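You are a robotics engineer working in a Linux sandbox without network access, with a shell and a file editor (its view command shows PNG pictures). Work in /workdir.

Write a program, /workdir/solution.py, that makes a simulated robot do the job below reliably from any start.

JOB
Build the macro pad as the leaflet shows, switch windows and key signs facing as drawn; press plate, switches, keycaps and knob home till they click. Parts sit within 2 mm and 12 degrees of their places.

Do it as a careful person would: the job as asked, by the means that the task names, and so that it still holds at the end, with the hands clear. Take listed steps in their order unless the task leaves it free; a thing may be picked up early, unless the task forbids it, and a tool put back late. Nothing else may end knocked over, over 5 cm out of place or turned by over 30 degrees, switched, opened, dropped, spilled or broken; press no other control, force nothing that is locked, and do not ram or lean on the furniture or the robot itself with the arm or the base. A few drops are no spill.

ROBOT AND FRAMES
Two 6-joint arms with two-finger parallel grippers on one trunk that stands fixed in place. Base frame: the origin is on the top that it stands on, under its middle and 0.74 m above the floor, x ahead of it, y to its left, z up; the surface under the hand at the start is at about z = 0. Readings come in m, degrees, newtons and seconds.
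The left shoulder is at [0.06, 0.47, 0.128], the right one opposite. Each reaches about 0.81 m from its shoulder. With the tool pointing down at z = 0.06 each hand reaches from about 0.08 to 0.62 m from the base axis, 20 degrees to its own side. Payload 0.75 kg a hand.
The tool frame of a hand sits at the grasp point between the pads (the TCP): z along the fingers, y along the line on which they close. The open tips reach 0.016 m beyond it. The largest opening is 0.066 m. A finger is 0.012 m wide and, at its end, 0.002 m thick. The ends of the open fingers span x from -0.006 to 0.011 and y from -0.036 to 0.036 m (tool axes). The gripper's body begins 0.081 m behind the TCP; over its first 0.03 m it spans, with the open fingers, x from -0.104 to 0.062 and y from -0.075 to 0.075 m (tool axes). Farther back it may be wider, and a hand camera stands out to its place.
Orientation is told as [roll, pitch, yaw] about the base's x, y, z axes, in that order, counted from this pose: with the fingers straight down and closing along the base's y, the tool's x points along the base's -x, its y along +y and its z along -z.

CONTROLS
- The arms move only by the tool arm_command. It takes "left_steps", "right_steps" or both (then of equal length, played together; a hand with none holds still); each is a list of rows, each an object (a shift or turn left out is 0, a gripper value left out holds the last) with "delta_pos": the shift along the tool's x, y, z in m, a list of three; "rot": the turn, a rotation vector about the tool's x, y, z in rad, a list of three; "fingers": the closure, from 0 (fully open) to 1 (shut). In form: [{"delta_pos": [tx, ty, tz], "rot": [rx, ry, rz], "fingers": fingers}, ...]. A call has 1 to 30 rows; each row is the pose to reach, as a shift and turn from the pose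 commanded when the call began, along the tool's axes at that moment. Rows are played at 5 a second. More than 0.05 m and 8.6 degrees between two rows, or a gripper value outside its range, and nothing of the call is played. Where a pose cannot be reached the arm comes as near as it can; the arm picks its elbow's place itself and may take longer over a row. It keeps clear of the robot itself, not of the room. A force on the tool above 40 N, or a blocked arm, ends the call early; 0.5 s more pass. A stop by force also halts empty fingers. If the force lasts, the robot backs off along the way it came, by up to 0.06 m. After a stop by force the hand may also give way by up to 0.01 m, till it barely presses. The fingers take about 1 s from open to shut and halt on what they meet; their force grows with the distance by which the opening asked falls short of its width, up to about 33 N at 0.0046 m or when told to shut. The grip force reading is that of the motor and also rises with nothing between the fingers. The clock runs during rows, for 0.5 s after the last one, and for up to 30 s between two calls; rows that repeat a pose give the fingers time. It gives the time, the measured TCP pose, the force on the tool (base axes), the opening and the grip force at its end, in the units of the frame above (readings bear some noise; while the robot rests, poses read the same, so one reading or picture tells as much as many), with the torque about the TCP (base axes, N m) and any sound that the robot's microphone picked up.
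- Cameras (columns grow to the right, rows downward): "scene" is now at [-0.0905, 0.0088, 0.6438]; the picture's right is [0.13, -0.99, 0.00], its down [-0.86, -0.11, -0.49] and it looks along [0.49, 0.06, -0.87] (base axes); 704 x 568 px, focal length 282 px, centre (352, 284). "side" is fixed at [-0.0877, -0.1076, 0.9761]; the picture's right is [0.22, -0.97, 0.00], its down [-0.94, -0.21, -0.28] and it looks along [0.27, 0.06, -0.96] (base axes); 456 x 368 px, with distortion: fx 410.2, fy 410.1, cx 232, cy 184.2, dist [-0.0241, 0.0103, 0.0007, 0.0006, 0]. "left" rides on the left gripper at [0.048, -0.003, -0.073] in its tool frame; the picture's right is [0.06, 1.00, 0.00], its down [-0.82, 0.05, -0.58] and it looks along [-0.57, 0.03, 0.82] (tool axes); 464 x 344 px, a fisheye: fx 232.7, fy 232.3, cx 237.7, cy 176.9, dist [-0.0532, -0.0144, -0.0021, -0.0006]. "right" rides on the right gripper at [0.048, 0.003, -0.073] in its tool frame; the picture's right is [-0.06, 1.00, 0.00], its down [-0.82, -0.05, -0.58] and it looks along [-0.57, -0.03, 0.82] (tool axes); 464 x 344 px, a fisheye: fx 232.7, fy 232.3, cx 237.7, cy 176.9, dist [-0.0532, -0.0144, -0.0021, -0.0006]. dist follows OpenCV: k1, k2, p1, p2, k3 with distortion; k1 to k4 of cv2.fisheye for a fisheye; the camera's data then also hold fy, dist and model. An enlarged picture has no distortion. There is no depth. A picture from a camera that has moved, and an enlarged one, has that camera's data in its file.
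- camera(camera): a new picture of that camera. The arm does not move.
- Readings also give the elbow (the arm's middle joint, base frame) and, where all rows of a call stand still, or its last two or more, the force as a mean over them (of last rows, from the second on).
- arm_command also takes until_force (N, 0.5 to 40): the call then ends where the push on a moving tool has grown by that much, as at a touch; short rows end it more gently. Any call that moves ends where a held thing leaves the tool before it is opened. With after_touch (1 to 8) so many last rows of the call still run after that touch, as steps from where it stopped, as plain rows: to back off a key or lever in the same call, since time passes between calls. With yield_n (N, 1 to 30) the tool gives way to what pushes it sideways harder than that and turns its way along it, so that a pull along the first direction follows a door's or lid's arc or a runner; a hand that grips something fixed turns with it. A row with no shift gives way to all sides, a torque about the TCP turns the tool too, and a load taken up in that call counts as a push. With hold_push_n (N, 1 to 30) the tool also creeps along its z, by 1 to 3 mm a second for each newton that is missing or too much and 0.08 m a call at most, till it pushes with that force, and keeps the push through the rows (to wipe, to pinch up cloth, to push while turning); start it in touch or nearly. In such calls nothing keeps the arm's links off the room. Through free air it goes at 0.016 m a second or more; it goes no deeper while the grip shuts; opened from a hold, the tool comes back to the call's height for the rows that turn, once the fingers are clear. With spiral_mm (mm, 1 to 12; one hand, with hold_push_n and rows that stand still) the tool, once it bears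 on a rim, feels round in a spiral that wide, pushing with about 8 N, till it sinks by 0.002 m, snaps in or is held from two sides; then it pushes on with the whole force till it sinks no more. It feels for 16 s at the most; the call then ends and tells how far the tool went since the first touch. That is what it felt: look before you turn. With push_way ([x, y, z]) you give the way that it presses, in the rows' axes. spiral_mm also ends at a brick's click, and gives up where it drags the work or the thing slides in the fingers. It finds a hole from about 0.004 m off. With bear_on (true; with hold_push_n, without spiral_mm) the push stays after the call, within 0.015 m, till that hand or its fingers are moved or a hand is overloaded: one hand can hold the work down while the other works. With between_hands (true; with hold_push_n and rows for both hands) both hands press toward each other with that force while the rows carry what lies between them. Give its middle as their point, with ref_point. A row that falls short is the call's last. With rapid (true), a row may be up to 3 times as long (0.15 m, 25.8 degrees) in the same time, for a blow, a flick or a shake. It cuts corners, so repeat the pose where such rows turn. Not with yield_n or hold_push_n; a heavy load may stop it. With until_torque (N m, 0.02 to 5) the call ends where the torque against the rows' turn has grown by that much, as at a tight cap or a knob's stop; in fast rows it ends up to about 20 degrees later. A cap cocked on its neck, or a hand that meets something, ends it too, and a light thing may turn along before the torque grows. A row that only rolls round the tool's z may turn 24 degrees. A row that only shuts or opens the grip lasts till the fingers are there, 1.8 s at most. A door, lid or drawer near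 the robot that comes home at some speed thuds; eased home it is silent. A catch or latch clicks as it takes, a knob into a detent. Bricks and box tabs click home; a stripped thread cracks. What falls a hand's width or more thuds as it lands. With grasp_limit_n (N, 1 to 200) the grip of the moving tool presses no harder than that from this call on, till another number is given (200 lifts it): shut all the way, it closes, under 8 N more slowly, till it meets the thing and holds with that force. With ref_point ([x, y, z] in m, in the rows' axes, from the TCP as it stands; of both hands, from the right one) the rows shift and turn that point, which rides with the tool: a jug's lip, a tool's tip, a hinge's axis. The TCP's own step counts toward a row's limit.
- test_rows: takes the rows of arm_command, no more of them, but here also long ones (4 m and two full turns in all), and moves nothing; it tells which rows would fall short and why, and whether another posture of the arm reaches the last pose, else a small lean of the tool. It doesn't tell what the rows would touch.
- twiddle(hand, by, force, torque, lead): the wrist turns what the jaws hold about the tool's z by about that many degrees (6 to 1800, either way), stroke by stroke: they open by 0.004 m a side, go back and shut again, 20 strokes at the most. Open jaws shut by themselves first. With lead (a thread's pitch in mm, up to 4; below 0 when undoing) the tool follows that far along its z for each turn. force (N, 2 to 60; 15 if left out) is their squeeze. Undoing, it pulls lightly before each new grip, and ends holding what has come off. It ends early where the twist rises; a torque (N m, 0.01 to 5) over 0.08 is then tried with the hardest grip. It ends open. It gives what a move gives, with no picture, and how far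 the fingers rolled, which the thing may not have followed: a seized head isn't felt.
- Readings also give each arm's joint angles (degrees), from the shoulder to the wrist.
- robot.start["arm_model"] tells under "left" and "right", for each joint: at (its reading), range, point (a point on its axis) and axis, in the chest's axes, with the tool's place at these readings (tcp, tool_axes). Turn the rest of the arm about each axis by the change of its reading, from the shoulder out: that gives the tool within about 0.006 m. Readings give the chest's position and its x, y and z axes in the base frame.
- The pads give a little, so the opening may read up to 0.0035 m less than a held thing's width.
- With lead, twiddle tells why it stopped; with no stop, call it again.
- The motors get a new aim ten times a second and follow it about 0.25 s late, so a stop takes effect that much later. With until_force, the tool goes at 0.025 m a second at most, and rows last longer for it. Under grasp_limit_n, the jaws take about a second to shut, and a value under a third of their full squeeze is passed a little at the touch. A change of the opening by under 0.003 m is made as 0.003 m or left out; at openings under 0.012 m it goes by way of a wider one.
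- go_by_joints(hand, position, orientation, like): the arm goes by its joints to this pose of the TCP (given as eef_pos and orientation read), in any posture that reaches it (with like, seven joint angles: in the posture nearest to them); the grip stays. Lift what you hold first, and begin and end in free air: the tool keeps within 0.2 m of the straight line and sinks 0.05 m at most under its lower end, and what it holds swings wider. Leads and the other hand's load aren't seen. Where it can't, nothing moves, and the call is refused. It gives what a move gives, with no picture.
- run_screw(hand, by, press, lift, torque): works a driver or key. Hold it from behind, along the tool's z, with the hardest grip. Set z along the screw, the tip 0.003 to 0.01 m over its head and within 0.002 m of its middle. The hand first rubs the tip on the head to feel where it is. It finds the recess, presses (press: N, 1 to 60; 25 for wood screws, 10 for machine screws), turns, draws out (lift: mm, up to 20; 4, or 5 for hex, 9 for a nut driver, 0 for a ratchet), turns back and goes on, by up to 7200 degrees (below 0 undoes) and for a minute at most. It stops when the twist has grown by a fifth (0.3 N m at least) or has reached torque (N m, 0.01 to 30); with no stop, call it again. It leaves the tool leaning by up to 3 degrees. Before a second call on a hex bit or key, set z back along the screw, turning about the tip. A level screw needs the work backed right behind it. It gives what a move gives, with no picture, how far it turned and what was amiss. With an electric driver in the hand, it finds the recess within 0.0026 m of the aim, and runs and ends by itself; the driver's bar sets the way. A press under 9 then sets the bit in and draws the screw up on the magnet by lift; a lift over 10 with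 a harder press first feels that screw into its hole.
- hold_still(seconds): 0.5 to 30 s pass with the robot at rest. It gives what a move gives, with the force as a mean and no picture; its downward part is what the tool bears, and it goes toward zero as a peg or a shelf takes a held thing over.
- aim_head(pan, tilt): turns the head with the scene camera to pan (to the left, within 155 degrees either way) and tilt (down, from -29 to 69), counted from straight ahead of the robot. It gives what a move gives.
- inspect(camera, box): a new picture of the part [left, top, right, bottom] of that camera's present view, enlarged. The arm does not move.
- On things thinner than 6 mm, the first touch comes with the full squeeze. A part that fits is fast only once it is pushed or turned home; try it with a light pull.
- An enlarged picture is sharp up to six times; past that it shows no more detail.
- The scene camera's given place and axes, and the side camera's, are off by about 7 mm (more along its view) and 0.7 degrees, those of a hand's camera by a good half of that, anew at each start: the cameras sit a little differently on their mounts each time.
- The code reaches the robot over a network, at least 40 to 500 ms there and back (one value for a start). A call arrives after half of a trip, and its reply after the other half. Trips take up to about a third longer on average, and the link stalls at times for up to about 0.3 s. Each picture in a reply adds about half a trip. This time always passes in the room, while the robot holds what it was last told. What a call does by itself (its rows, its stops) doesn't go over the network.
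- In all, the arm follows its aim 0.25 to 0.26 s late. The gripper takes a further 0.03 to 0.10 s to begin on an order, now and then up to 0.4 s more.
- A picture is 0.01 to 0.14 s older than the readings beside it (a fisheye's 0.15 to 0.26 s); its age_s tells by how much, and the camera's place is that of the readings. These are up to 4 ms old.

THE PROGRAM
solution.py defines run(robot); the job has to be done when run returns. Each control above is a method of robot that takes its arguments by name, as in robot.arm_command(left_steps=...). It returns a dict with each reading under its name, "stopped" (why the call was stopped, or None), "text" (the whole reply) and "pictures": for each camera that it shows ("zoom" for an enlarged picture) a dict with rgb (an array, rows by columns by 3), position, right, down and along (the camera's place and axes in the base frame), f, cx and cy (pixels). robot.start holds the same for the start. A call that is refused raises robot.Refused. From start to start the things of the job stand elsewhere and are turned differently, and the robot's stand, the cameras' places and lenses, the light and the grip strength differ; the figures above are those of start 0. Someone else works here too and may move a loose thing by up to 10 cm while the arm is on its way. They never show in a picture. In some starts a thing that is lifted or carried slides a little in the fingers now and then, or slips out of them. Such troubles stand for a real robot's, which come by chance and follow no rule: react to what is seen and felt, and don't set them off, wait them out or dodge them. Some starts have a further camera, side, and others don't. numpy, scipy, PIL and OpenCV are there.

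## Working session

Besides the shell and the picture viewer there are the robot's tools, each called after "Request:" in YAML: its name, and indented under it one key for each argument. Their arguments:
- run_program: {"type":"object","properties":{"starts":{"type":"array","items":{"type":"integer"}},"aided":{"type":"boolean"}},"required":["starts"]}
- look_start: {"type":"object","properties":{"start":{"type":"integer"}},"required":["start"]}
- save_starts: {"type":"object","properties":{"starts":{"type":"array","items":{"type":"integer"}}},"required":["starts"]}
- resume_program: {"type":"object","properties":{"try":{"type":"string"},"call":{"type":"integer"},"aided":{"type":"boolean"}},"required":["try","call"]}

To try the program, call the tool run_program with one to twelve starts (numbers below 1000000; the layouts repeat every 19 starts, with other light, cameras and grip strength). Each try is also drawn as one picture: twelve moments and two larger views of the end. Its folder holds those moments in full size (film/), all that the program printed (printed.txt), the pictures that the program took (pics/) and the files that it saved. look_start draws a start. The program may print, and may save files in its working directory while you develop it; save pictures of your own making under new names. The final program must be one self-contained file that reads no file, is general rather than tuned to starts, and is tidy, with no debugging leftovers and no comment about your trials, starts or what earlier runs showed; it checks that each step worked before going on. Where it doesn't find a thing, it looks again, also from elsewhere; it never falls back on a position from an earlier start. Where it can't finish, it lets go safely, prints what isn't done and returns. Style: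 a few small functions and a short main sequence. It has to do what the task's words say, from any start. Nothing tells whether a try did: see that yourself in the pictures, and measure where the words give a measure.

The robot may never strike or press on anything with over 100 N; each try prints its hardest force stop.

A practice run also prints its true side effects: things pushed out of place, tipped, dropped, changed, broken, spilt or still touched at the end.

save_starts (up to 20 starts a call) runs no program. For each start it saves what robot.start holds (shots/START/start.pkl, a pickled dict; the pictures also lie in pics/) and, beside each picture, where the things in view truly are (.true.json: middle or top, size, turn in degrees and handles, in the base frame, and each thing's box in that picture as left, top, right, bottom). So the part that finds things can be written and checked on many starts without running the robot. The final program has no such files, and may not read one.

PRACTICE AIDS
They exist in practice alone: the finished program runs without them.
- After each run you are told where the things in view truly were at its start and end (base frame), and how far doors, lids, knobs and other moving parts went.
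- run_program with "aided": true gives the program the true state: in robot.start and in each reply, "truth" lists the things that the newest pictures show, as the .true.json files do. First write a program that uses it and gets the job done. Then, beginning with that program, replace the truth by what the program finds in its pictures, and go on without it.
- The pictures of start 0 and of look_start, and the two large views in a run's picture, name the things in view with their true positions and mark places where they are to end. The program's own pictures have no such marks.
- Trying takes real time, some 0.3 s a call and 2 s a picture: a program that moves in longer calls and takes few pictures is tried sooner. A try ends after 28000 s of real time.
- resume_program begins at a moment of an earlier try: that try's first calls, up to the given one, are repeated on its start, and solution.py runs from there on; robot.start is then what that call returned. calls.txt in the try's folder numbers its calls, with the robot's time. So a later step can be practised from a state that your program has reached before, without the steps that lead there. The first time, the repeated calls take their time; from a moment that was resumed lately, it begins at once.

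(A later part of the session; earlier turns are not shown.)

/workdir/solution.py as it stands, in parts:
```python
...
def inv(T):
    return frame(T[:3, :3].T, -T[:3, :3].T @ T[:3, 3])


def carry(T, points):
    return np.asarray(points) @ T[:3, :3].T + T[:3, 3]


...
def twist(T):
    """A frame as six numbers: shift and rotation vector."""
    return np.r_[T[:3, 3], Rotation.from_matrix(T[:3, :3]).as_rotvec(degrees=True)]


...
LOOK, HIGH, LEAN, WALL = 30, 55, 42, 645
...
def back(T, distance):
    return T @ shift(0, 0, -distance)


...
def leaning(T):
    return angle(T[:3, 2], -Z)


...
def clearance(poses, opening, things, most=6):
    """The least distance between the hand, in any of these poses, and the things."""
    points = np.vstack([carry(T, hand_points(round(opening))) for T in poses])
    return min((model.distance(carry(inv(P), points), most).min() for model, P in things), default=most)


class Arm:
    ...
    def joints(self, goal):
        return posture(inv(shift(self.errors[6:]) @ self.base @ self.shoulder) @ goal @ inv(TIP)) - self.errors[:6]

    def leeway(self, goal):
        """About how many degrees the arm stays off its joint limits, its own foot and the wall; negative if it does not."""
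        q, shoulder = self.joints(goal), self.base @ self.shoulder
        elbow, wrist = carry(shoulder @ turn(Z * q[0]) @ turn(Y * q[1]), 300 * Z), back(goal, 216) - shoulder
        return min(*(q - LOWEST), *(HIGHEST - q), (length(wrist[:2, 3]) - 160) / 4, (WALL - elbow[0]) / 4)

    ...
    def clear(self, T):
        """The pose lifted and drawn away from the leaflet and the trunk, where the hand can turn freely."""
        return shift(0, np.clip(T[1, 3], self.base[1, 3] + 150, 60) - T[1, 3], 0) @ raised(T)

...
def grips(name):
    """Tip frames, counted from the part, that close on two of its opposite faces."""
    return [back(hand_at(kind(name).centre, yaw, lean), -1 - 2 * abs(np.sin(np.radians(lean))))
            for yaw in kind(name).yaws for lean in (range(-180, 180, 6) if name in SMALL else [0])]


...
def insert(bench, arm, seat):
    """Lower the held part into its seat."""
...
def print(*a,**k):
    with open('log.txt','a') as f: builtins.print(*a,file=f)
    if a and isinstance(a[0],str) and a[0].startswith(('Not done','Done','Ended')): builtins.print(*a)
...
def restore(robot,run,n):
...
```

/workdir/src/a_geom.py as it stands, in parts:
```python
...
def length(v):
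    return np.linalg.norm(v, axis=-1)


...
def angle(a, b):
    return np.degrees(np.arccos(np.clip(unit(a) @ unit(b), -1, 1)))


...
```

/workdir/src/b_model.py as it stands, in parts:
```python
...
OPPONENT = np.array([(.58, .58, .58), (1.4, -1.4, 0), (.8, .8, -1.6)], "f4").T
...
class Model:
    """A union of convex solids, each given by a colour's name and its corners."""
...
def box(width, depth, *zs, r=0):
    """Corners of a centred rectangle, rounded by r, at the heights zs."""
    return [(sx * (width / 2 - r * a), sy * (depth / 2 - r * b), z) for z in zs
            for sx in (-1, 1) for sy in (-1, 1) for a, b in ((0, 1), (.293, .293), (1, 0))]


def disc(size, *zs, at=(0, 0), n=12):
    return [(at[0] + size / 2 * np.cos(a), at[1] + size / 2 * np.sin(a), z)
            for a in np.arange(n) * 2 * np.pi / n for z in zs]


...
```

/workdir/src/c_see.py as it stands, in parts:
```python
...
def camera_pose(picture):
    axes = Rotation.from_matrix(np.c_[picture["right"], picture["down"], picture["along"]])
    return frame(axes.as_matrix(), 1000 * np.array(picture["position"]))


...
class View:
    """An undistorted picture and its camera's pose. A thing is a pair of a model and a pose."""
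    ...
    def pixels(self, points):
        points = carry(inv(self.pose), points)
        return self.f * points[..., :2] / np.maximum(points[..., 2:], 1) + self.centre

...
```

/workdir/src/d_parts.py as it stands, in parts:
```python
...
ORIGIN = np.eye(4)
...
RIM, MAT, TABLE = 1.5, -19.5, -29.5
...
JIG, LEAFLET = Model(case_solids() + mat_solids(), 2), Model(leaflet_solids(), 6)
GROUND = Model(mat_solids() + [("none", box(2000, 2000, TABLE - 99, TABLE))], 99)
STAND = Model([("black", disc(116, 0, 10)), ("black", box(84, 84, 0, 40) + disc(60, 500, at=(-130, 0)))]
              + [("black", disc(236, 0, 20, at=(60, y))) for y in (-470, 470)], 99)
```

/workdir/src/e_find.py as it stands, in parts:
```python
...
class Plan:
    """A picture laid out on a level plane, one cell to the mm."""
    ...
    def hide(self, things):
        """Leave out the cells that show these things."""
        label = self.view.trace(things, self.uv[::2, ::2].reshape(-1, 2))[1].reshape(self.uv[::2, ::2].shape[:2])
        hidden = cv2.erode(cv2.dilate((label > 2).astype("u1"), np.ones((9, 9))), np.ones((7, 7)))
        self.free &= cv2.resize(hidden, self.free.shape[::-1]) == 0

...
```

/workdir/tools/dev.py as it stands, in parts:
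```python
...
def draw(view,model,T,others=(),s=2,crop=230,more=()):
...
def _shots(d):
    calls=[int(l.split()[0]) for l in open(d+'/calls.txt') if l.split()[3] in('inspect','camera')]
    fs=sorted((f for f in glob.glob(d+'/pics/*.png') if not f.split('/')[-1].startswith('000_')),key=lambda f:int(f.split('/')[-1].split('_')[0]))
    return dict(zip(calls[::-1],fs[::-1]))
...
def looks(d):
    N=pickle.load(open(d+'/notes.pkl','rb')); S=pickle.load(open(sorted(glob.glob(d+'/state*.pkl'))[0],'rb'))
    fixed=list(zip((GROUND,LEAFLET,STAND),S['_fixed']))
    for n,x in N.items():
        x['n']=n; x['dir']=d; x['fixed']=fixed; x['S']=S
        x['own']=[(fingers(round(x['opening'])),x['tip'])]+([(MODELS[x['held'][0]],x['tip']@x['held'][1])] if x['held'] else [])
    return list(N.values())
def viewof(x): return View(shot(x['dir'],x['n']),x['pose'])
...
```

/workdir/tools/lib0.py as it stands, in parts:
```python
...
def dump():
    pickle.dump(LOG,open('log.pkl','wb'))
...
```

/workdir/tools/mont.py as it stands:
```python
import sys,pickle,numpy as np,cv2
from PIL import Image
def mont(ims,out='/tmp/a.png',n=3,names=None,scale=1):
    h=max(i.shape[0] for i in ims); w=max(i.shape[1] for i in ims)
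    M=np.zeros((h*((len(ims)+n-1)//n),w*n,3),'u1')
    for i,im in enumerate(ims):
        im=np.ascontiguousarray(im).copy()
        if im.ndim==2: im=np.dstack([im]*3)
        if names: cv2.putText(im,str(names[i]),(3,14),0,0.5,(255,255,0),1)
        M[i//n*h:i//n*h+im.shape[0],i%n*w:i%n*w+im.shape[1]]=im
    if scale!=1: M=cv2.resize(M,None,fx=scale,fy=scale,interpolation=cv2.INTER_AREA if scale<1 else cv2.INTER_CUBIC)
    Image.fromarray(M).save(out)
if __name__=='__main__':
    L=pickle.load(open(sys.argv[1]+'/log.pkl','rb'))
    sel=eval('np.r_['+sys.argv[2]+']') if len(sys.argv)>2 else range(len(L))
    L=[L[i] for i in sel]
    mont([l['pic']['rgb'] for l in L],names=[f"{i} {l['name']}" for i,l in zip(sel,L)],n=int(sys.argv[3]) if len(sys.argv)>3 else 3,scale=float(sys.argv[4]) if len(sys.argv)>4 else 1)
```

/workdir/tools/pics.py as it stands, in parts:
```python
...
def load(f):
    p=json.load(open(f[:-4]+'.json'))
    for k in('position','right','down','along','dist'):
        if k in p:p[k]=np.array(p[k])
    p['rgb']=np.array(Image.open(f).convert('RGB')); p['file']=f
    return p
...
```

View /tmp/a.png

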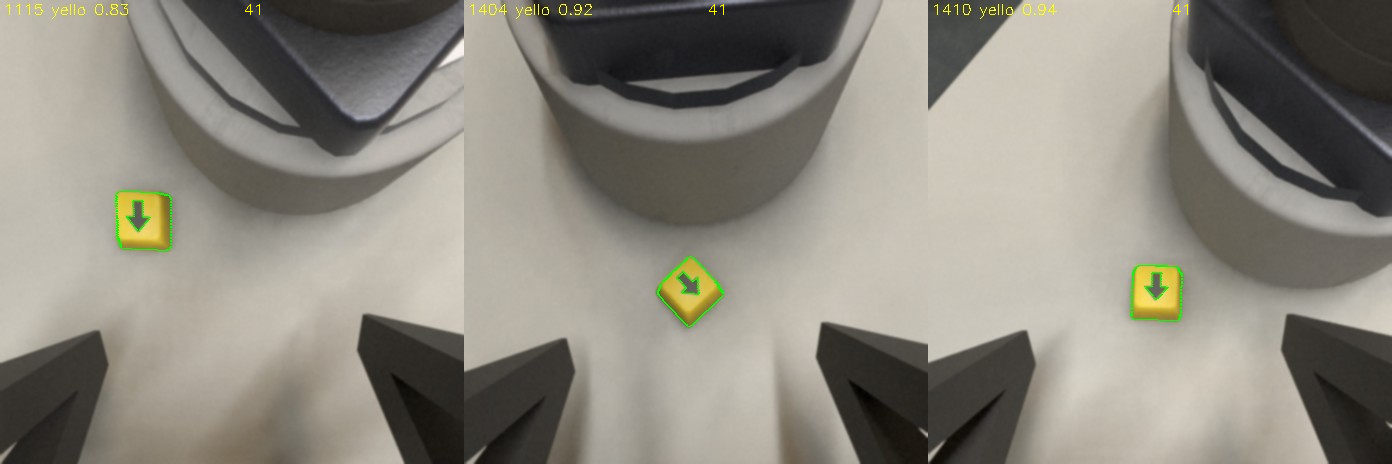

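```bash
cd /workdir; cat > /tmp/t2.py <<'E'
import sys; sys.path.insert(0,'/workdir')
import os; os.chdir('/tmp')
from solution import *
import builtins; print=builtins.print
class R:
    Refused=Exception
B=restore(R(),'034_start41',2604)
print(twist(B.arms[0].base))
for p in B.loose:
    if p.name=='yellow cap':
        print(p.name,twist(p.pose),carry(inv(B.arms[0].base),p.middle))
        for g in grips(p.name):
            T=p.pose@g
            if leaning(T)<LEAN+2:
                path=[back(T,d) for d in (0,12,LOOK)]
                print('%.0f'%leaning(T),T[:2,0].round(1),T[:2,2].round(1),[('%.0f %.0f %.0f'%(a.leeway(T),a.leeway(back(T,LOOK)),a.leeway(a.clear(back(T,LOOK))))) for a in B.arms],'%.1f'%clearance(path,26,B.standing),B.arms[1].joints(T).round())
E
python3 /tmp/t2.py | cut -c1-150 | head -70
```

```text
[  -1.82 -245.79  -29.5    -0.     -0.     90.09]
yellow cap [  73.17 -246.17  -29.25    1.6    -0.09  129.7 ] [ -0.56 -75.09   5.65]
43 [ 0.5 -0.6] [-0.4  0.5] ['-3 -3 -3', '40 44 32'] -37.4 [119.  19. 122. -59.  50. 124.]
37 [ 0.5 -0.6] [-0.4  0.5] ['-3 -3 -3', '37 41 35'] -37.2 [116.  17. 121. -51.  47. 115.]
31 [ 0.5 -0.7] [-0.3  0.4] ['-3 -3 -3', '35 39 37'] -36.2 [113.  16. 119. -42.  45. 105.]
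25 [ 0.6 -0.7] [-0.3  0.3] ['-3 -3 -3', '34 39 39'] -32.0 [110.  15. 117. -33.  44.  94.]
19 [ 0.6 -0.7] [-0.2  0.2] ['-3 -3 -3', '35 40 43'] -35.8 [107.  15. 115. -23.  45.  84.]
13 [ 0.6 -0.8] [-0.2  0.2] ['10 3 -3', '37 42 47'] -36.2 [104.  16. 113. -14.  47.  74.]
7 [ 0.6 -0.8] [-0.1  0.1] ['16 16 10', '40 45 52'] -28.7 [101.  17. 110.  -6.  50.  65.]
1 [ 0.6 -0.8] [-0.  0.] ['21 22 20', '44 49 55'] -38.7 [ 98.  18. 107.   1.  54.  58.]
5 [ 0.6 -0.8] [ 0.  -0.1] ['24 27 27', '47 49 50'] -34.4 [ 96.  20. 104.   7.  58.  52.]
11 [ 0.6 -0.8] [ 0.1 -0.1] ['27 30 30', '44 47 43'] -36.8 [ 93.  23. 101.  13.  63.  47.]
17 [ 0.6 -0.7] [ 0.2 -0.2] ['30 33 33', '42 44 35'] -37.9 [91. 25. 98. 17. 68. 43.]
23 [ 0.6 -0.7] [ 0.2 -0.3] ['32 35 35', '39 40 27'] -35.5 [89. 28. 95. 21. 73. 40.]
29 [ 0.6 -0.7] [ 0.3 -0.4] ['33 37 37', '36 36 19'] -38.7 [87. 31. 91. 24. 79. 37.]
35 [ 0.5 -0.6] [ 0.4 -0.4] ['33 36 38', '32 33 11'] -38.6 [85. 35. 88. 27. 84. 36.]
41 [ 0.5 -0.6] [ 0.4 -0.5] ['32 34 40', '29 29 3'] -38.2 [84. 38. 84. 30. 89. 34.]
42 [0.6 0.5] [-0.5 -0.4] ['-3 -3 -12', '18 20 40'] -2.4 [  84.   11.  135.   91.   28. -128.]
36 [0.6 0.5] [-0.5 -0.4] ['-3 -3 -7', '15 18 42'] -10.6 [  86.   10.  132.   73.   25. -107.]
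30 [0.7 0.6] [-0.4 -0.3] ['-3 -3 -3', '15 19 44'] -20.7 [ 89.  10. 129.  52.  25. -85.]
25 [0.7 0.6] [-0.3 -0.3] ['-3 -3 -3', '18 23 46'] -30.7 [ 91.  10. 125.  34.  28. -66.]
19 [0.7 0.6] [-0.3 -0.2] ['-1 -3 -3', '23 28 48'] -36.5 [ 93.  12. 121.  21.  33. -52.]
13 [0.7 0.6] [-0.2 -0.1] ['11 5 -3', '30 35 50'] -33.6 [ 95.  13. 117.  12.  40. -42.]
7 [0.8 0.6] [-0.1 -0.1] ['16 17 3', '37 42 53'] -23.8 [ 97.  16. 112.   6.  47. -36.]
1 [0.8 0.6] [-0.  0.] ['21 22 19', '44 49 55'] -10.7 [ 99.  18. 107.   1.  54. -31.]
6 [0.8 0.6] [0.1 0.1] ['24 26 20', '45 48 51'] -17.2 [100.  22. 102.  -2.  61. -28.]
12 [0.8 0.6] [0.1 0.1] ['27 30 23', '42 44 45'] -34.7 [102.  25.  97.  -4.  68. -26.]
18 [0.7 0.6] [0.2 0.2] ['29 32 26', '38 39 38'] -37.4 [103.  29.  92.  -7.  75. -24.]
24 [0.7 0.6] [0.3 0.3] ['31 34 31', '34 35 32'] -34.5 [104.  33.  87.  -8.  82. -23.]
30 [0.7 0.5] [0.4 0.3] ['32 35 36', '30 29 25'] -33.8 [105.  37.  81. -10.  89. -22.]
36 [0.6 0.5] [0.4 0.4] ['32 36 38', '26 22 17'] -32.1 [106.  41.  76. -12.  96. -22.]
42 [0.6 0.5] [0.5 0.4] ['32 36 34', '21 15 10'] -36.8 [107.  46.  70. -14. 103. -22.]
41 [-0.5  0.6] [ 0.4 -0.5] ['32 35 40', '27 28 3'] -35.6 [  84.   37.   85.   30.   89. -145.]
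35 [-0.5  0.6] [ 0.4 -0.4] ['33 36 38', '28 29 11'] -38.1 [  86.   34.   89.   27.   84. -144.]
29 [-0.6  0.7] [ 0.3 -0.4] ['32 36 37', '30 31 20'] -36.1 [  87.   31.   92.   24.   78. -142.]
23 [-0.6  0.7] [ 0.2 -0.3] ['31 35 34', '32 33 21'] -38.1 [  89.   27.   96.   21.   73. -140.]
17 [-0.6  0.7] [ 0.2 -0.2] ['29 32 32', '36 36 22'] -36.9 [  91.   25.   99.   17.   68. -136.]
11 [-0.6  0.8] [ 0.1 -0.1] ['27 29 29', '40 40 23'] -35.0 [  94.   22.  102.   13.   63. -132.]
5 [-0.6  0.8] [ 0.  -0.1] ['23 26 25', '45 45 25'] -39.4 [  96.   20.  105.    8.   58. -127.]
1 [-0.6  0.8] [-0.  0.] ['20 21 18', '43 48 28'] -30.0 [  99.   18.  108.    1.   53. -121.]
7 [-0.6  0.8] [-0.1  0.1] ['15 15 7', '39 44 33'] -34.9 [ 102.   16.  111.   -6.   49. -114.]
13 [-0.6  0.8] [-0.2  0.2] ['8 -3 -3', '37 41 38'] -34.9 [ 105.   16.  114.  -14.   47. -105.]
19 [-0.6  0.7] [-0.2  0.2] ['-3 -3 -3', '35 39 42'] -38.9 [108.  15. 116. -23.  45. -95.]
25 [-0.6  0.7] [-0.3  0.3] ['-3 -3 -3', '34 39 39'] -31.7 [111.  15. 118. -33.  44. -84.]
31 [-0.5  0.7] [-0.3  0.4] ['-3 -3 -3', '35 39 37'] -23.3 [114.  16. 120. -43.  45. -74.]
37 [-0.5  0.6] [-0.4  0.5] ['-3 -3 -3', '37 41 35'] -14.7 [117.  17. 121. -52.  47. -64.]
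43 [-0.5  0.6] [-0.4  0.5] ['-4 -3 -3', '40 44 32'] -8.2 [120.  19. 122. -59.  50. -54.]
42 [-0.6 -0.5] [0.5 0.4] ['32 36 35', '14 15 10'] -36.1 [106.  44.  72. -14. 102. 158.]
36 [-0.6 -0.5] [0.4 0.4] ['32 36 39', '14 15 18'] -33.1 [106.  40.  77. -12.  96. 158.]
30 [-0.7 -0.5] [0.4 0.3] ['31 35 43', '14 15 25'] -35.9 [105.  36.  83. -10.  89. 158.]
24 [-0.7 -0.6] [0.3 0.3] ['30 34 42', '15 15 32'] -39.7 [104.  32.  88.  -9.  82. 157.]
18 [-0.7 -0.6] [0.2 0.2] ['29 32 38', '16 17 37'] -37.4 [103.  28.  93.  -7.  75. 156.]
12 [-0.8 -0.6] [0.1 0.1] ['26 29 33', '18 18 39'] -39.4 [101.  24.  99.  -5.  67. 154.]
6 [-0.8 -0.6] [0.1 0.1] ['23 25 28', '20 21 42'] -39.6 [100.  21. 104.  -2.  60. 152.]
1 [-0.8 -0.6] [-0.  0.] ['20 21 17', '24 24 46'] -39.9 [ 98.  18. 108.   1.  53. 148.]
7 [-0.8 -0.6] [-0.1 -0.1] ['15 15 -3', '29 28 51'] -34.9 [ 97.  15. 113.   6.  46. 143.]
13 [-0.7 -0.6] [-0.2 -0.1] ['9 -0 -3', '29 34 50'] -27.9 [ 95.  13. 118.  12.  39. 137.]
19 [-0.7 -0.6] [-0.3 -0.2] ['-3 -3 -3', '23 28 47'] -20.5 [ 93.  11. 122.  21.  33. 127.]
25 [-0.7 -0.6] [-0.3 -0.3] ['-3 -3 -3', '18 22 46'] -12.8 [ 90.  10. 126.  35.  28. 113.]
30 [-0.7 -0.6] [-0.4 -0.3] ['-3 -3 -3', '15 19 44'] -4.8 [ 88.  10. 130.  53.  25.  93.]
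36 [-0.6 -0.5] [-0.5 -0.4] ['-3 -3 -7', '15 18 42'] -2.0 [ 86.  10. 133.  75.  25.  70.]
42 [-0.6 -0.5] [-0.5 -0.4] ['-3 -3 -12', '19 21 40'] -7.4 [ 83.  11. 136.  93.  29.  50.]
```

View /workdir/shots/3/pics/000_scene.png

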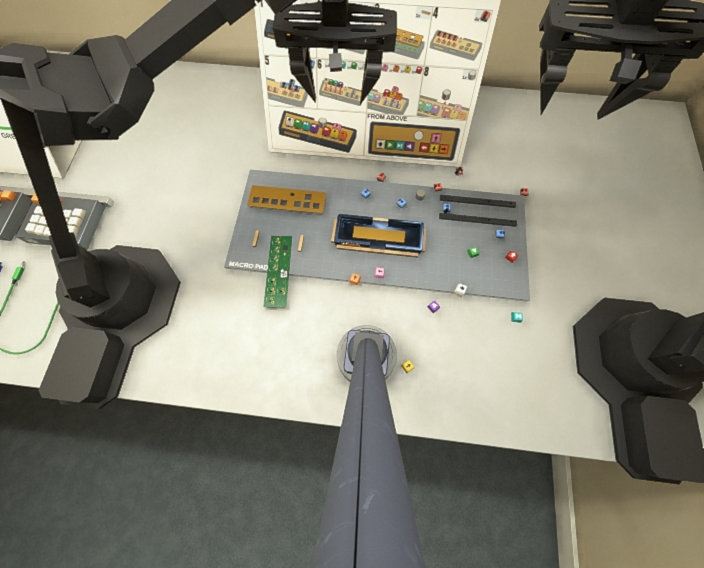

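```bash
cd /workdir; for s in 39 43 44 48 42; do grep -B9 -A12 "it has not clicked" runs/034_start$s/log.txt | grep -v "scan\|survey" | cut -c1-140 | grep "touch\|press\|HEARD\|clicked\|seated\|===" ; echo ---- $s; done | head -90
```

```text
    1006 seated [ 0.11  0.04  0.22  0.09 -0.17  0.12] off 0.3 0.91 clicks 0
    1011 touch tip [61.98 -9.47 17.48] F [0.2 1.4 0.2] w 0.0 t 1883 stopped in row 3 (left hand): F; the commanded pos
    1012 press 14 tip [ 60.36 -10.35  16.86] F [ 0.9 -2.5 16.4] w 0.0 t 1886 
    1013 press 21 tip [ 60.11 -11.68  15.52] F [ 2.2 -2.3 24.8] w 0.0 t 1889 
    1014 press 28 tip [ 60.11 -11.58  15.43] F [ 0.5 -2.  31.8] w 0.0 t 1892 
    1015 press 36 tip [ 59.2  -10.46  16.24] F [-0.5  2.3 -0.9] w 0.0 t 1894 stopped in row 6 (left hand): the force on the too
orange cap: it has not clicked
=== step 16 orange cap attempt 1 call 1016
    1019 seated [-0.72 -0.2   0.23 -0.38  0.46  0.55] off 0.9 0.89 clicks 0
    1028 touch tip [60.12 -9.93 16.17] F [-2.6  3.3 -0.6] w 0.0 t 1916 stopped in row 5 (left hand): F; the commanded pos
    1029 press 14 tip [60.62 -9.98 15.94] F [ 1.1 -2.1 15.7] w 0.0 t 1918 
   HEARD 1030 heard: snap
    1030 press 21 tip [ 60.61 -10.25  15.72] F [-0.1 -1.2 23.2] w 0.0 t 1922 
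=== step 17 pink cap attempt 0 call 1031
    1134 seated [ 0.16 -0.38  0.8   0.24  0.77 -0.46] off 1.1 0.88 clicks 0
    1145 touch tip [42.77 10.39 16.92] F [ 1.  -2.3  1.4] w 0.0 t 2134 stopped in row 3 (left hand): F; the commanded pos
    1146 press 14 tip [41.89  9.87 16.31] F [ 3.2 -4.4 15.8] w 0.0 t 2137 
    1147 press 21 tip [40.32  9.98 15.28] F [ 1.7 -2.2 25.6] w 0.0 t 2140 
    1148 press 28 tip [40.11  9.98 14.86] F [ 2.  -1.3 33.6] w 0.0 t 2143 
    1149 press 36 tip [39.17  9.46 15.72] F [-1.4  3.3 -0.1] w 0.0 t 2145 stopped in row 6 (left hand): the force on the too
pink cap: it has not clicked
=== step 17 pink cap attempt 1 call 1150
    1154 seated [-0.15  0.51 -0.57  0.37  0.19  0.84] off 0.9 0.81 clicks 0
    1159 touch tip [43.28  9.31 15.37] F [-0.4 -0.4  0.1] w 0.0 t 2164 stopped in row 3 (left hand): F; the commanded pos
    1160 press 14 tip [42.86  8.97 15.34] F [ 2.1 -3.6 16.8] w 0.0 t 2167 
   HEARD 1161 heard: snap
    1161 press 21 tip [42.69  8.72 15.24] F [ 3.  -3.1 24.7] w 0.0 t 2170 
=== step 18 knob attempt 0 call 1162
---- 39
    1059 seated [ 0.35 -0.44  0.77 -0.22  0.03 -0.37] off 1.0 0.87 clicks 0
    1064 touch tip [-63.14  -9.06  16.94] F [-1.4  2.2 -1.5] w 0.0 t 1724 stopped in row 3 (left hand): F; the commanded pos
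    1065 press 14 tip [-63.4   -9.1   16.68] F [ 1.1 -3.1 15.4] w 0.0 t 1726 
    1066 press 21 tip [-65.07  -9.02  15.6 ] F [ 0.3 -0.5 23.2] w 0.0 t 1729 
    1067 press 28 tip [-65.2   -9.09  15.53] F [ 0.4 -1.4 32.5] w 0.0 t 1732 
    1068 press 36 tip [-64.91  -9.3   16.02] F [-1.3  1.  -0.1] w 0.0 t 1733 stopped in row 6 (left hand): the force on the too
white cap: it has not clicked
=== step 10 white cap attempt 1 call 1069
    1072 seated [ 0.53 -0.2   0.06  0.51  0.22  0.41] off 0.7 0.93 clicks 0
    1077 touch tip [-61.96  -9.4   16.24] F [-0.2 -1.   2.7] w 0.0 t 1745 stopped in row 3 (left hand): F; the commanded pos
    1078 press 14 tip [-62.58  -9.74  16.08] F [ 1.3 -3.8 15.8] w 0.0 t 1747 
   HEARD 1079 heard: snap
    1079 press 21 tip [-62.66  -9.49  16.01] F [ 1.9 -3.4 25.1] w 0.0 t 1750 
=== step 11 green cap attempt 0 call 1080
    1121 seated [-0.08 -0.37 -0.23 -0.57  0.05  0.7 ] off 0.6 0.74 clicks 0
    1126 touch tip [-43.08  -9.08  16.16] F [1.1 0.3 5. ] w 0.0 t 1811 
    1127 press 14 tip [-43.28  -8.32  15.85] F [ 1.5  3.6 16.1] w 0.0 t 1814 
    1128 press 21 tip [-42.78  -6.92  14.74] F [ 0.6  3.1 23.9] w 0.0 t 1816 
    1129 press 28 tip [-42.67  -6.77  14.73] F [ 1.   2.9 31.5] w 0.0 t 1819 
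    1130 press 36 tip [-41.43  -5.94  16.04] F [-2.5 -7.2 -1.6] w 0.0 t 1821 stopped in row 7 (right hand): the force on the to
green cap: it has not clicked
=== step 11 green cap attempt 1 call 1131
    1139 seated [-0.22  0.45 -0.24  2.15 -0.42  0.92] off 0.8 0.88 clicks 0
   HEARD 1146 heard: snap
    1146 touch tip [-42.74  -9.55  16.61] F [ 0.4 -0.8  3.6] w 0.0 t 1841 stopped in row 3 (left hand): F; the commanded pos
=== step 12 teal cap attempt 0 call 1147
---- 43
    1112 seated [ 0.09 -0.08  0.01  0.1  -0.18  0.61] off 0.3 0.85 clicks 0
    1129 touch tip [62.06 -8.59 17.65] F [-2.4  5.2 -2. ] w 0.0 t 1817 stopped in row 4 (left hand): F; the commanded pos
    1130 press 14 tip [62.49 -7.68 16.3 ] F [ 1.2 -1.4 15.7] w 0.0 t 1820 
    1131 press 21 tip [62.57 -6.25 15.3 ] F [ 1.8 -3.1 24.3] w 0.0 t 1822 
    1132 press 28 tip [62.55 -5.89 15.25] F [ 2.2 -1.8 32.8] w 0.0 t 1825 
    1133 press 36 tip [61.96 -5.83 15.83] F [-1.6  2.9  1.1] w 0.0 t 1827 stopped in row 6 (left hand): the force on the too
orange cap: it has not clicked
=== step 16 orange cap attempt 1 call 1134
    1138 seated [-0.01 -0.48 -0.16 -0.8  -0.    0.63] off 0.7 0.77 clicks 0
    1143 touch tip [60.52 -8.58 16.12] F [-0.7  2.6 -0.1] w 0.0 t 1842 stopped in row 3 (left hand): F; the commanded pos
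    1144 press 14 tip [60.82 -8.68 15.74] F [ 0.7 -1.7 16.1] w 0.0 t 1845 
   HEARD 1145 heard: snap
    1145 press 21 tip [60.85 -8.89 15.64] F [ 0.  -1.6 24.7] w 0.0 t 1848 
=== step 17 pink cap attempt 0 call 1146
---- 44
    883 seated [ 0.16  0.18  0.44  0.49 -0.18  0.11] off 0.6 0.80 clicks 0
    892 touch tip [-23.97  -8.48  17.45] F [-1.9 -1.8 -0.8] w 0.0 t 1415 stopped in row 5 (right hand): F; the commanded po
    893 press 14 tip [-23.94  -7.53  16.4 ] F [ 1.2  3.8 14.4] w 0.0 t 1418 
    894 press 21 tip [-23.62  -6.79  16.17] F [ 1.5  3.6 23.3] w 0.0 t 1421 
    895 press 28 tip [-23.46  -6.52  16.08] F [ 1.   2.6 31.8] w 0.0 t 1423 
    896 press 36 tip [-22.34  -5.68  16.42] F [-1.8 -3.5 -1. ] w 0.0 t 1425 stopped in row 6 (right hand): the force on the to
teal cap: it has not clicked
=== step 12 teal cap attempt 1 call 897
    906 seated [-0.4   0.18 -0.49  0.02 -0.14  1.63] off 0.9 0.89 clicks 0
    911 touch tip [-26.82 -11.07  16.32] F [-1.4  2.4 -0.3] w 0.0 t 1446 stopped in row 3 (left hand): F; the commanded pos
   HEARD 912 heard: snap
    912 press 14 tip [-26.71 -10.93  16.03] F [ 1.4 -1.8 16.4] w 0.0 t 1448 
=== step 13 purple cap attempt 0 call 913
---- 48
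---- 42
```

```bash
cd /workdir; grep -B4 "does not get there" runs/034_start*/log.txt | cut -c14-170 | grep -v survey; grep -h REFUSED runs/034_start*/log.txt | awk '{$1="";$2="";$3="";print}' | sed 's/.*\[\(.*\)\] \[\(.*\)\]/\1 | \2/' | awk 'NR%3==0' | head -40; grep -h REFUSED runs/034_start42/log.txt | head -3
```

```text
t42/log.txt-    701 right scan [153. 158. -22.] blue switch 0.73 [146. 146. -20.] t32; blue switch 0.51 [149. 164. -22.] t123;
t42/log.txt-    701 grip 18 right lean 32 in part 0
t42/log.txt-    708 again [-0.36 -0.54  0.44  0.18 -0.67  0.39] 0.42 t31
t42/log.txt-    708 grip 10 right lean 31 in part 0
t42/log.txt:blue switch: the hand does not get there

t42/log.txt-    miss [-0.32  0.61 -2.98] [ 0.4  1.  25. ]
t42/log.txt-    1138 held [-0.11 -0.19  1.74 -0.04  0.27 -0.79] 0.77 w 16.7
t42/log.txt-    1144 held [ 0.05  0.08  0.14  0.4  -0.29  0.23] 0.76 w 16.7
t42/log.txt-    1145 pad [-1.04 -0.53  2.4   0.06] 0.83
t42/log.txt:teal cap: the hand does not get there

t43/log.txt-    miss [-0.28  0.65  1.15] [-1.8 -2.1  1. ]
t43/log.txt-    175 held [ 0.44  0.49  1.01 -1.81  0.89  0.57] 0.76 w 14.5
t43/log.txt-    181 held [-0.   -0.1   0.03 -0.74  0.53  0.48] 0.75 w 14.5
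t43/log.txt-    182 pad [-0.4   0.35  3.1  -0.25] 0.75
t43/log.txt:red switch: the hand does not get there

t43/log.txt-    599 right scan [114. 147. -22.] blue switch 0.60 [115. 147. -22.] t104;
t43/log.txt-    599 grip 194 right lean 26 in part 78
t43/log.txt-    605 again [-1.49  0.81  0.22  0.16 -0.97 -0.69] 0.73 t105
t43/log.txt-    605 grip 186 right lean 27 in part 78
t43/log.txt:blue switch: the hand does not get there

t44/log.txt-    miss [ 0.06 -0.1   0.01] [-0.1  1.9  1.8]
t44/log.txt-    859 held [-0.87  0.15 -0.28  1.88 -0.56 -0.05] 0.72 w 16.4
t44/log.txt-    865 held [ 0.25  0.01  0.24  0.08  0.22 -0.64] 0.68 w 16.4
t44/log.txt-    866 pad [ 0.25  0.42 -0.05 -0.18] 0.80
t44/log.txt:teal cap: the hand does not get there

t52/log.txt-    miss [-0.29  0.2   1.16] [1.1 2.5 1.5]
t52/log.txt-    587 held [ 0.12 -0.01 -0.21 -0.18  1.53 -0.35] 0.72 w 14.3
t52/log.txt-    592 held [-0.   -0.07 -0.16 -0.22  0.05 -0.  ] 0.64 w 14.3
t52/log.txt-    593 pad [-0.13 -0.14  0.43  0.06] 0.79
t52/log.txt:blue switch: the hand does not get there

t52/log.txt-    850 right scan [169.  63.  -5.] blue switch 0.54 [170.  64.  -5.] t124;
t52/log.txt-    850 grip 207 left lean 40 in part 84
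t52/log.txt-    859 again [ 0.23 -2.39  0.73 -0.33  0.07 -1.26] 0.45 t124
t52/log.txt-    859 grip 196 left lean 40 in part 84
t52/log.txt:blue switch: the hand does not get there

t52/log.txt-    miss [0.07 1.13 0.79] [0.2 0.4 1.6]
t52/log.txt-    1205 held [-0.15 -0.13 -0.16 -0.13 -1.12 -0.55] 0.83 w 16.7
t52/log.txt-    1212 held [-0.03 -0.02 -0.04 -0.12  0.15  0.16] 0.79 w 16.7
t52/log.txt-    1213 pad [-0.75 -1.17 -1.06 -0.03] 0.80
t52/log.txt:green cap: the hand does not get there

t54/log.txt-    miss [ 0.69 -0.77  0.08] [-0.1 -0.1  1.7]
t54/log.txt-    55 held [-0.13  0.26  0.1   0.4   0.03 -0.03] 0.69 w 4.5
t54/log.txt-    62 pad [-0.83 -0.19  0.77  0.16] 0.82
t54/log.txt-    65 held [-0.12  0.31  0.51 -0.35 -0.21  0.21] 0.85 w 4.5
t54/log.txt:board: the hand does not get there

t54/log.txt-    1420 left scan [ 33. 145. -22.] knob 0.83 [ 33. 146. -22.] t0;
t54/log.txt-    1420 grip 14 left lean 6 in part 6
t54/log.txt-    1426 again [ 0.89 -0.31  0.13  0.    0.    0.  ] 0.46 t0
t54/log.txt-    1426 grip 9 left lean 6 in part 6
t54/log.txt:knob: the hand does not get there
 0.12 -0.35 0.06 |  2.02 21.75 0.3 
 0.1 -0.39 0.05 |  2.93 35.18 90.96
 0.15 -0.34 0.06 |  1.61 18.75 134.98
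 0.19 -0.43 0.06 |  1.97 21.63 -44.74
-0.04 -0.39 0.05 |  3.24 36.02 91.2 
0.34 0.05 0.16 |  -2.72 41.03 -132.55
0.35 0.05 0.13 |  -6.32 16.98 -142.18
0.38 0.04 0.13 |  -5.52 17.42 -141.82
0.36 0.09 0.16 |  -6.68 42.8 -97.71
0.39 0.09 0.16 |  -8.62 43.98 -98.32
0.34 0.05 0.15 |  1.53 40.72 -134.87
0.35 0.04 0.16 |  0.5 -38.54 87.93
0.36 0.04 0.16 |  -0.91 -37.98 89.75
-0.02 0.37 0.07 |  -4.36 22.01 -134.98
0.35 0.01 0.17 |  0.06 41.52 92.35
0.37 0.02 0.16 |  0.95 41.67 94.54
   REFUSED 817 go_by_joints it found no way there; nothing moved [0.35 0.04 0.16] [  -3.82   40.63 -134.66]
   REFUSED 818 go_by_joints it found no way there; nothing moved [0.34 0.05 0.16] [  -2.72   41.03 -132.55]
   REFUSED 819 go_by_joints it found no way there; nothing moved [0.37 0.05 0.15] [  -2.34   40.15 -132.25]
```

```bash
cd /workdir; cat tools/sv.py | head -30; cat /tmp/s4.py; cat tools/pics.py | head -40; head -3 runs/034_start41/log.txt | cut -c1-900
```

```text
import pickle,glob,numpy as np,cv2,sys
sys.path.insert(0,'/workdir/tools')
from mont import mont
def survey(n):
    L=pickle.load(open(glob.glob(f'/workdir/runs/01[34]_start{n}/log.pkl')[0],'rb'))
    tiles=[l['pic'] for l in L if l['name']=='tile']
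    cx=max(t['cx'] for t in tiles); cy=max(t['cy'] for t in tiles); f=tiles[0]['f']
    W=int(max(cx-t['cx'] for t in tiles))+704; H=int(max(cy-t['cy'] for t in tiles))+568
    M=np.zeros((H,W,3),'u1')
    for t in tiles:
        cv2.warpAffine(t['rgb'],np.array([[1,0,cx-t['cx']],[0,1,cy-t['cy']]]),(W,H),M,cv2.INTER_LINEAR,cv2.BORDER_TRANSPARENT)
    return dict(tiles[0],rgb=M,cx=cx,cy=cy),L[0]['truth'],L
if __name__=='__main__':
    mont([survey(n)[2][-1]['pic']['rgb'][200:,100:] for n in range(19,38)],n=4,scale=.7,names=range(19,38))
    p,t,L=survey(31); print([(l['pic']['f'],l['pic']['cx'],l['pic']['cy']) for l in L]); from PIL import Image; Image.fromarray(p['rgb']).save('/tmp/b.png')
exec(open('tools/dev.py').read())
F={**pickle.load(open('/tmp/flat19.pkl','rb')),**pickle.load(open('/tmp/flat29.pkl','rb'))}; I=np.eye(4)
KN={19:(35,55),20:(-40,70),21:(-43,58),22:(77,100),23:(12,110),24:(-155,110),25:(157,152),26:(-118,115),27:(-87,65),28:(80,92),29:(-17,107),30:(26,65),31:(153,125),32:(-124,125),33:(170,40),34:(-45,73),35:(35,137),36:(14,61),37:(53,135)}
from sv import survey as _s
import builtins
for n in map(int,sys.argv[1:]):
    v,t,L,pad=bench(n); t0=time.time(); B=Bench.__new__(Bench); B.head=v.pose; B.fixed=[(GROUND,I),(LEAFLET,F[n][0]),(STAND,inv(pad))]; B.built=[]; B.pad=Model(case_solids(),1.2)
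    print=lambda *a:0; B.survey(_s(n)[0]); print=builtins.print; K=B.loose
    out=[]; used=set()
    for x in t+[dict(name='knob',p=np.r_[KN[n],-12],tilt=90*(n==25))]:
        name=x['name'].replace('pad ','').replace('keycap','cap'); name=name.split()[-1] if name.endswith(('board','plate')) else name
        d=[length(k.middle-x['p']) for k in K]; i=np.argmin(d); k=K[i]; used.add(i) if d[i]<14 else 0
        tl=angle(k.pose[:3,2],Z)
        if d[i]>5 or k.name!=name or abs(tl-x['tilt'])>12 or k.score<.4: out.append(f"[{name} t{x['tilt']}: {k.name} d{d[i]:.0f} t{tl:.0f} {k.score:.2f}]")
    print(n,len(K),'%.0fs'%(time.time()-t0),'%.2f %.2f'%(K[0].score,K[1].score),*out,'| rest:',*[f'{k.name[:4]} {k.score:.2f}' for i,k in enumerate(K) if i not in used and k.score>.4][:9],flush=True)
import sys,glob,json,numpy as np
from PIL import Image
sys.path.insert(0,'/workdir/tools')
from mont import mont
def load(f):
    p=json.load(open(f[:-4]+'.json'))
    for k in('position','right','down','along','dist'):
        if k in p:p[k]=np.array(p[k])
    p['rgb']=np.array(Image.open(f).convert('RGB')); p['file']=f
    return p
def pic(run,n):
    return load([f for f in sorted(glob.glob(f'/workdir/runs/{run:03d}_*/pics/{n:03d}_*.png'))][0])
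if __name__=='__main__':
    run=int(sys.argv[1]); sel=eval('np.r_['+sys.argv[2]+']')
    fs=[f for n in sel for f in sorted(glob.glob(f'/workdir/runs/{run:03d}_*/pics/{n:03d}_*.png'))]
    mont([load(f)['rgb'] for f in fs],names=[f.split('/')[-1] for f in fs],n=int(sys.argv[3]) if len(sys.argv)>3 else 4,scale=float(sys.argv[4]) if len(sys.argv)>4 else 1)
jig [245.78  -2.21  23.9   -0.28   0.45 -90.09] 0.7713996247869964
survey plate 0.81 [-195.   59.]; board 0.84 [-184.  -95.]; red cap 0.86 [258. -15.]; teal cap 0.83 [ 267. -133.]; green cap 0.82 [185. -14.]; red switch 0.78 [293. 142.]; red switch 0.77 [ -8. 141.]; orange cap 0.77 [-36. -97.]; blue switch 0.77 [-36.  92.]; purple cap 0.76 [ 115. -131.]; blue switch 0.76 [39. 77.]; red switch 0.73 [111. 126.]; blue switch 0.70 [235.  29.]; white cap 0.64 [162. -95.]; blue switch 0.64 [130.  77.]; red switch 0.60 [157. 180.]; pink cap 0.59 [  9. -79.]; knob 0.41 [155. 215.]; knob 0.35 [-276.  -98.]; knob 0.34 [275. -98.]; knob 0.34 [-160. -162.]; knob 0.31 [77. 96.]; knob 0.30 [206.  50.];
    fingers [-0.69  1.29  4.22] 0.85
```

```bash
cd /workdir; cat > /tmp/st.py <<'E'
exec(open('tools/dev.py').read())
d='runs/034_start41'; Ls=looks(d); base=Ls[0]['fixed'][2][1]
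# views that show the stand
sel=[]
for x in Ls:
    P=x['pose']; c=carry(inv(P),carry(base,[0,0,30]))
    if c[2]>0 and length(c)<260 and angle(c,Z)<30: sel.append(x)
print(len(sel),[x['n'] for x in sel])
pickle.dump([x['n'] for x in sel],open('/tmp/sel.pkl','wb'))
ims=[]
for x in sel[:12]:
    v=viewof(x); ims.append(draw(v,Model(STAND.solids[:2],1),base,s=1,crop=0))
mont(ims,n=4,scale=.75,names=[x['n'] for x in sel[:12]])
E
python3 /tmp/st.py
```

```text
3 [718, 1060, 2290]
```

View /tmp/a.png

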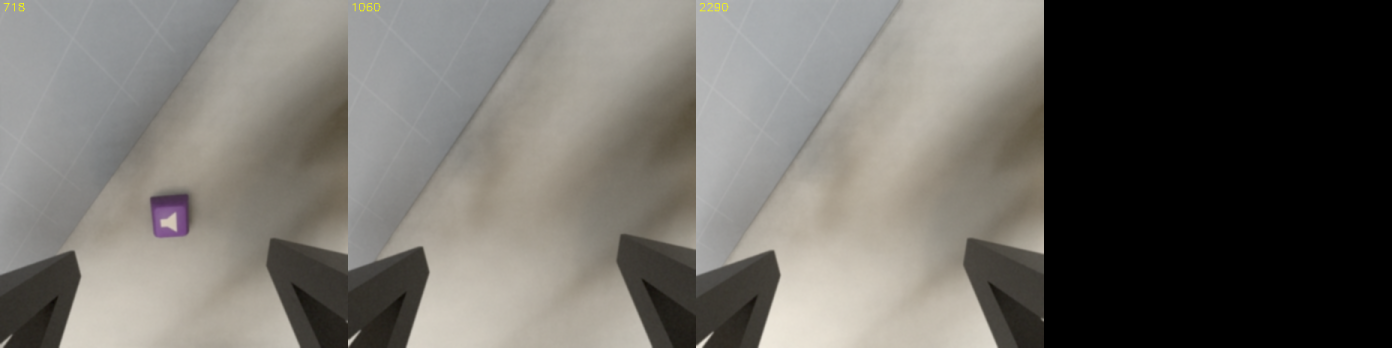

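```bash
cd /workdir; cat > /tmp/st.py <<'E'
exec(open('tools/dev.py').read())
d='runs/034_start41'; Ls={x['n']:x for x in looks(d)}; base=list(Ls.values())[0]['fixed'][2][1]
M=Model([("black",disc(100,0,30,n=24)),("rim",box(64,64,30,50)),("red",disc(44,50,100)),("blue stem",disc(44,100)+disc(50,500,at=(-140,0)))],1)
ims=[]
for n in (1115,1208,1404,1410,2018,2020):
    v=viewof(Ls[n]); ims.append(cv2.resize(draw(v,M,base,s=1,crop=0),(464,464)))
for n in (3,5,8,12,16):
    f=f'shots/{n}/pics/000_side.png'
    import os
    if os.path.exists(f):
        p=load(f); v=View(p,camera_pose(p)); im=draw(v,M,ORIGIN,s=3,crop=0); c=(v.pixels(np.array([-30,0,150.]))*3).astype(int); im=cv2.copyMakeBorder(im,232,232,232,232,0)[c[1]:c[1]+464,c[0]:c[0]+464]; ims.append(im)
mont(ims,n=4,scale=.85)
E
python3 /tmp/st.py
```

```text
(no output)
```

View /tmp/a.png

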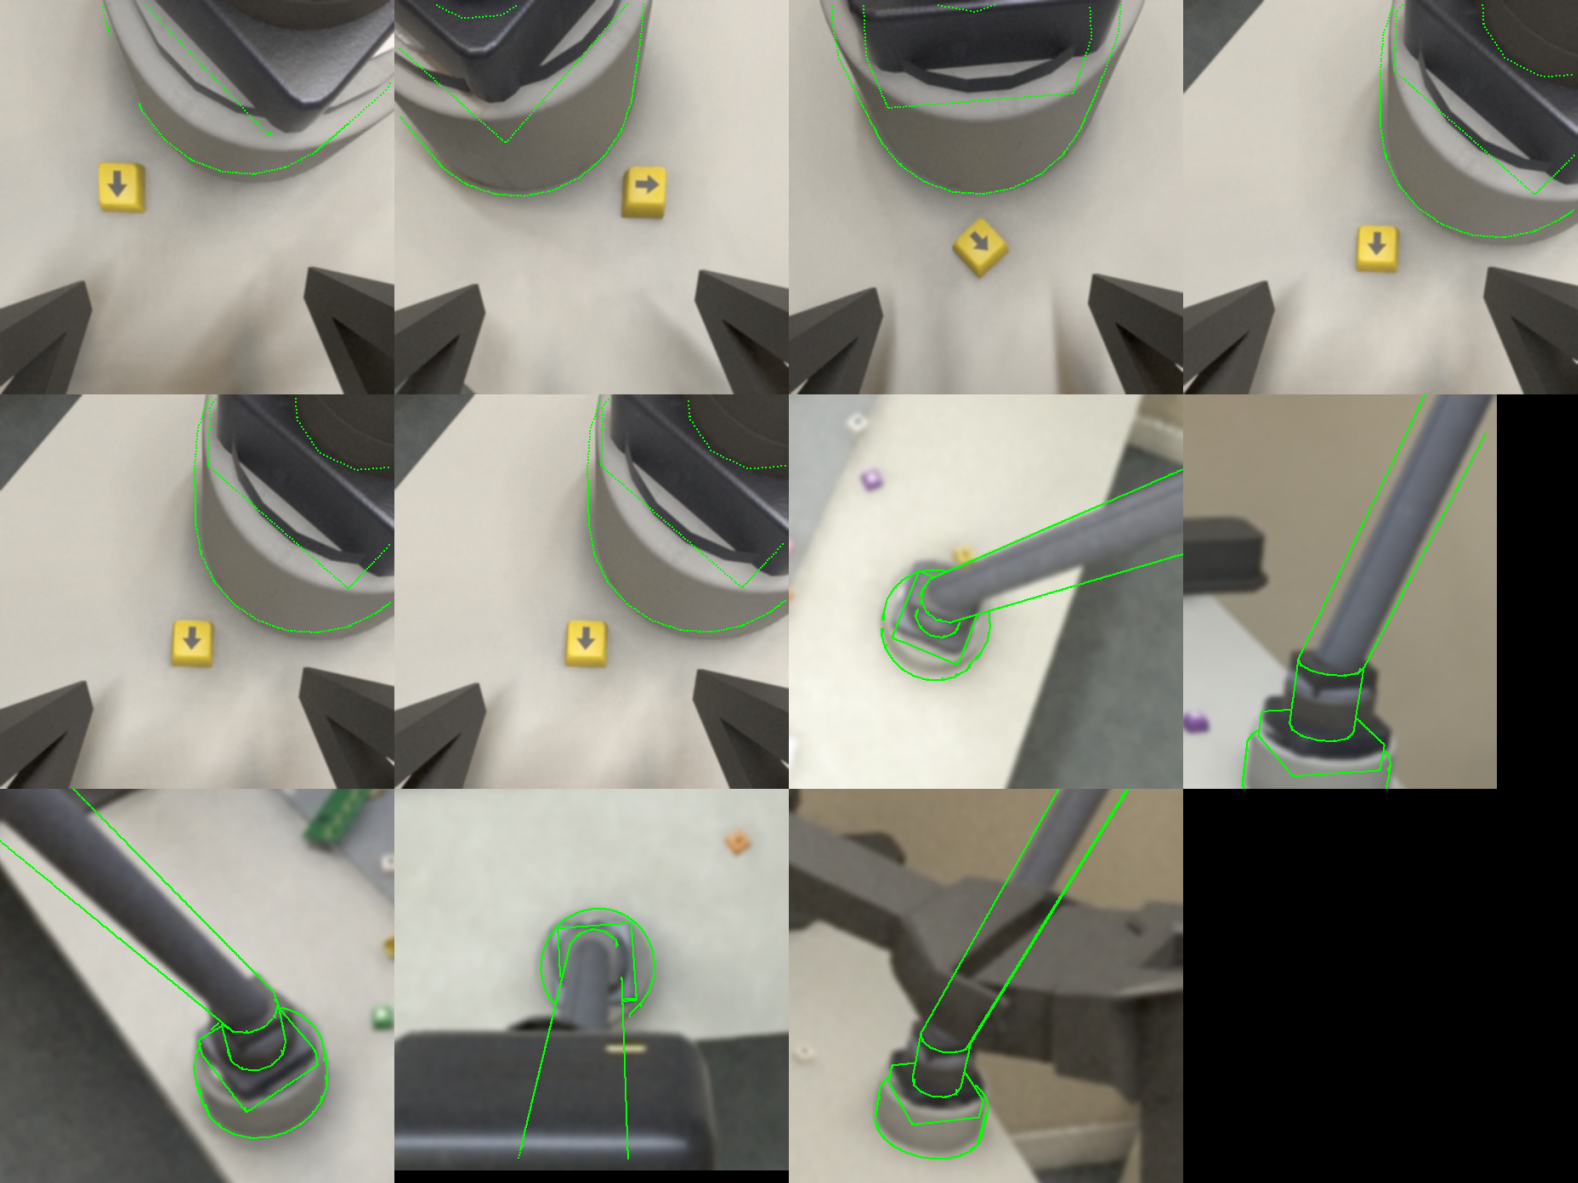

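```bash
cd /workdir; cat >> tools/dev.py <<'E'
def mosaic(d,first=None):
    S=_shots(d); ns=sorted(S); ns=[n for n in ns if n>=(first or 0)][:6]; tiles=[load(S[n]) for n in ns]
    centres = np.array([(tile["cx"], tile["cy"]) for tile in tiles]); offsets = centres.max(0) - centres
    rgb = np.zeros((*(offsets.max(0)[::-1] + tiles[0]["rgb"].shape[:2]).astype(int), 3), "u1")
    for tile, offset in zip(tiles, offsets):
        cv2.warpAffine(tile["rgb"], np.c_[np.eye(2), offset], rgb.shape[1::-1], rgb, borderMode=cv2.BORDER_TRANSPARENT)
    return dict(tiles[0], rgb=rgb)
E
cat > /tmp/st2.py <<'E'
exec(open('tools/dev.py').read())
d='runs/034_start41'; S=pickle.load(open(d+'/state0041.pkl','rb')); p=mosaic(d); v=View(p,S['head'])
NEW=Model([("black", disc(104, 0, 42)), ("black", box(70,70,42,60) + box(56,56,110)), ("black", disc(50, 100) + disc(54, 500, at=(-140, 0)))]+STAND.solids[2:],99)
ims=[]
for st in (STAND,NEW):
    plan=Plan(v,(-350,450),(-310,220),MAT+5); plan.hide(list(zip((GROUND,LEAFLET,st),S['_fixed'])))
    levels = (128 + 120 * (plan.colour - [1, 0, 0])).clip(0, 255).astype("u1")
    odd = np.minimum(length(cv2.absdiff(levels, cv2.medianBlur(levels, 45))) / 12, 1)
    lines = np.maximum(*(cv2.morphologyEx(odd, cv2.MORPH_OPEN, np.ones(k)) for k in ((1, 61), (61, 1))))
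    odd= cv2.morphologyEx(odd - lines, cv2.MORPH_OPEN, np.ones((3, 3))).astype("f4")
    im=(255*np.clip(plan.colour@np.linalg.inv(OPPONENT),0,1)**2); im[~plan.free]*=(1,.5,.5)
    ims+= [im[::-1].astype('u1'),np.repeat((255*odd*plan.free)[::-1,:,None],3,2).astype('u1')]
    print(cv2.GaussianBlur(odd * plan.free, (0, 0), 5)[310-246,350+73])
mont(ims,n=2,scale=.9)
E
python3 /tmp/st2.py
```

```text
6.6196485e-06
6.6202188e-06
```

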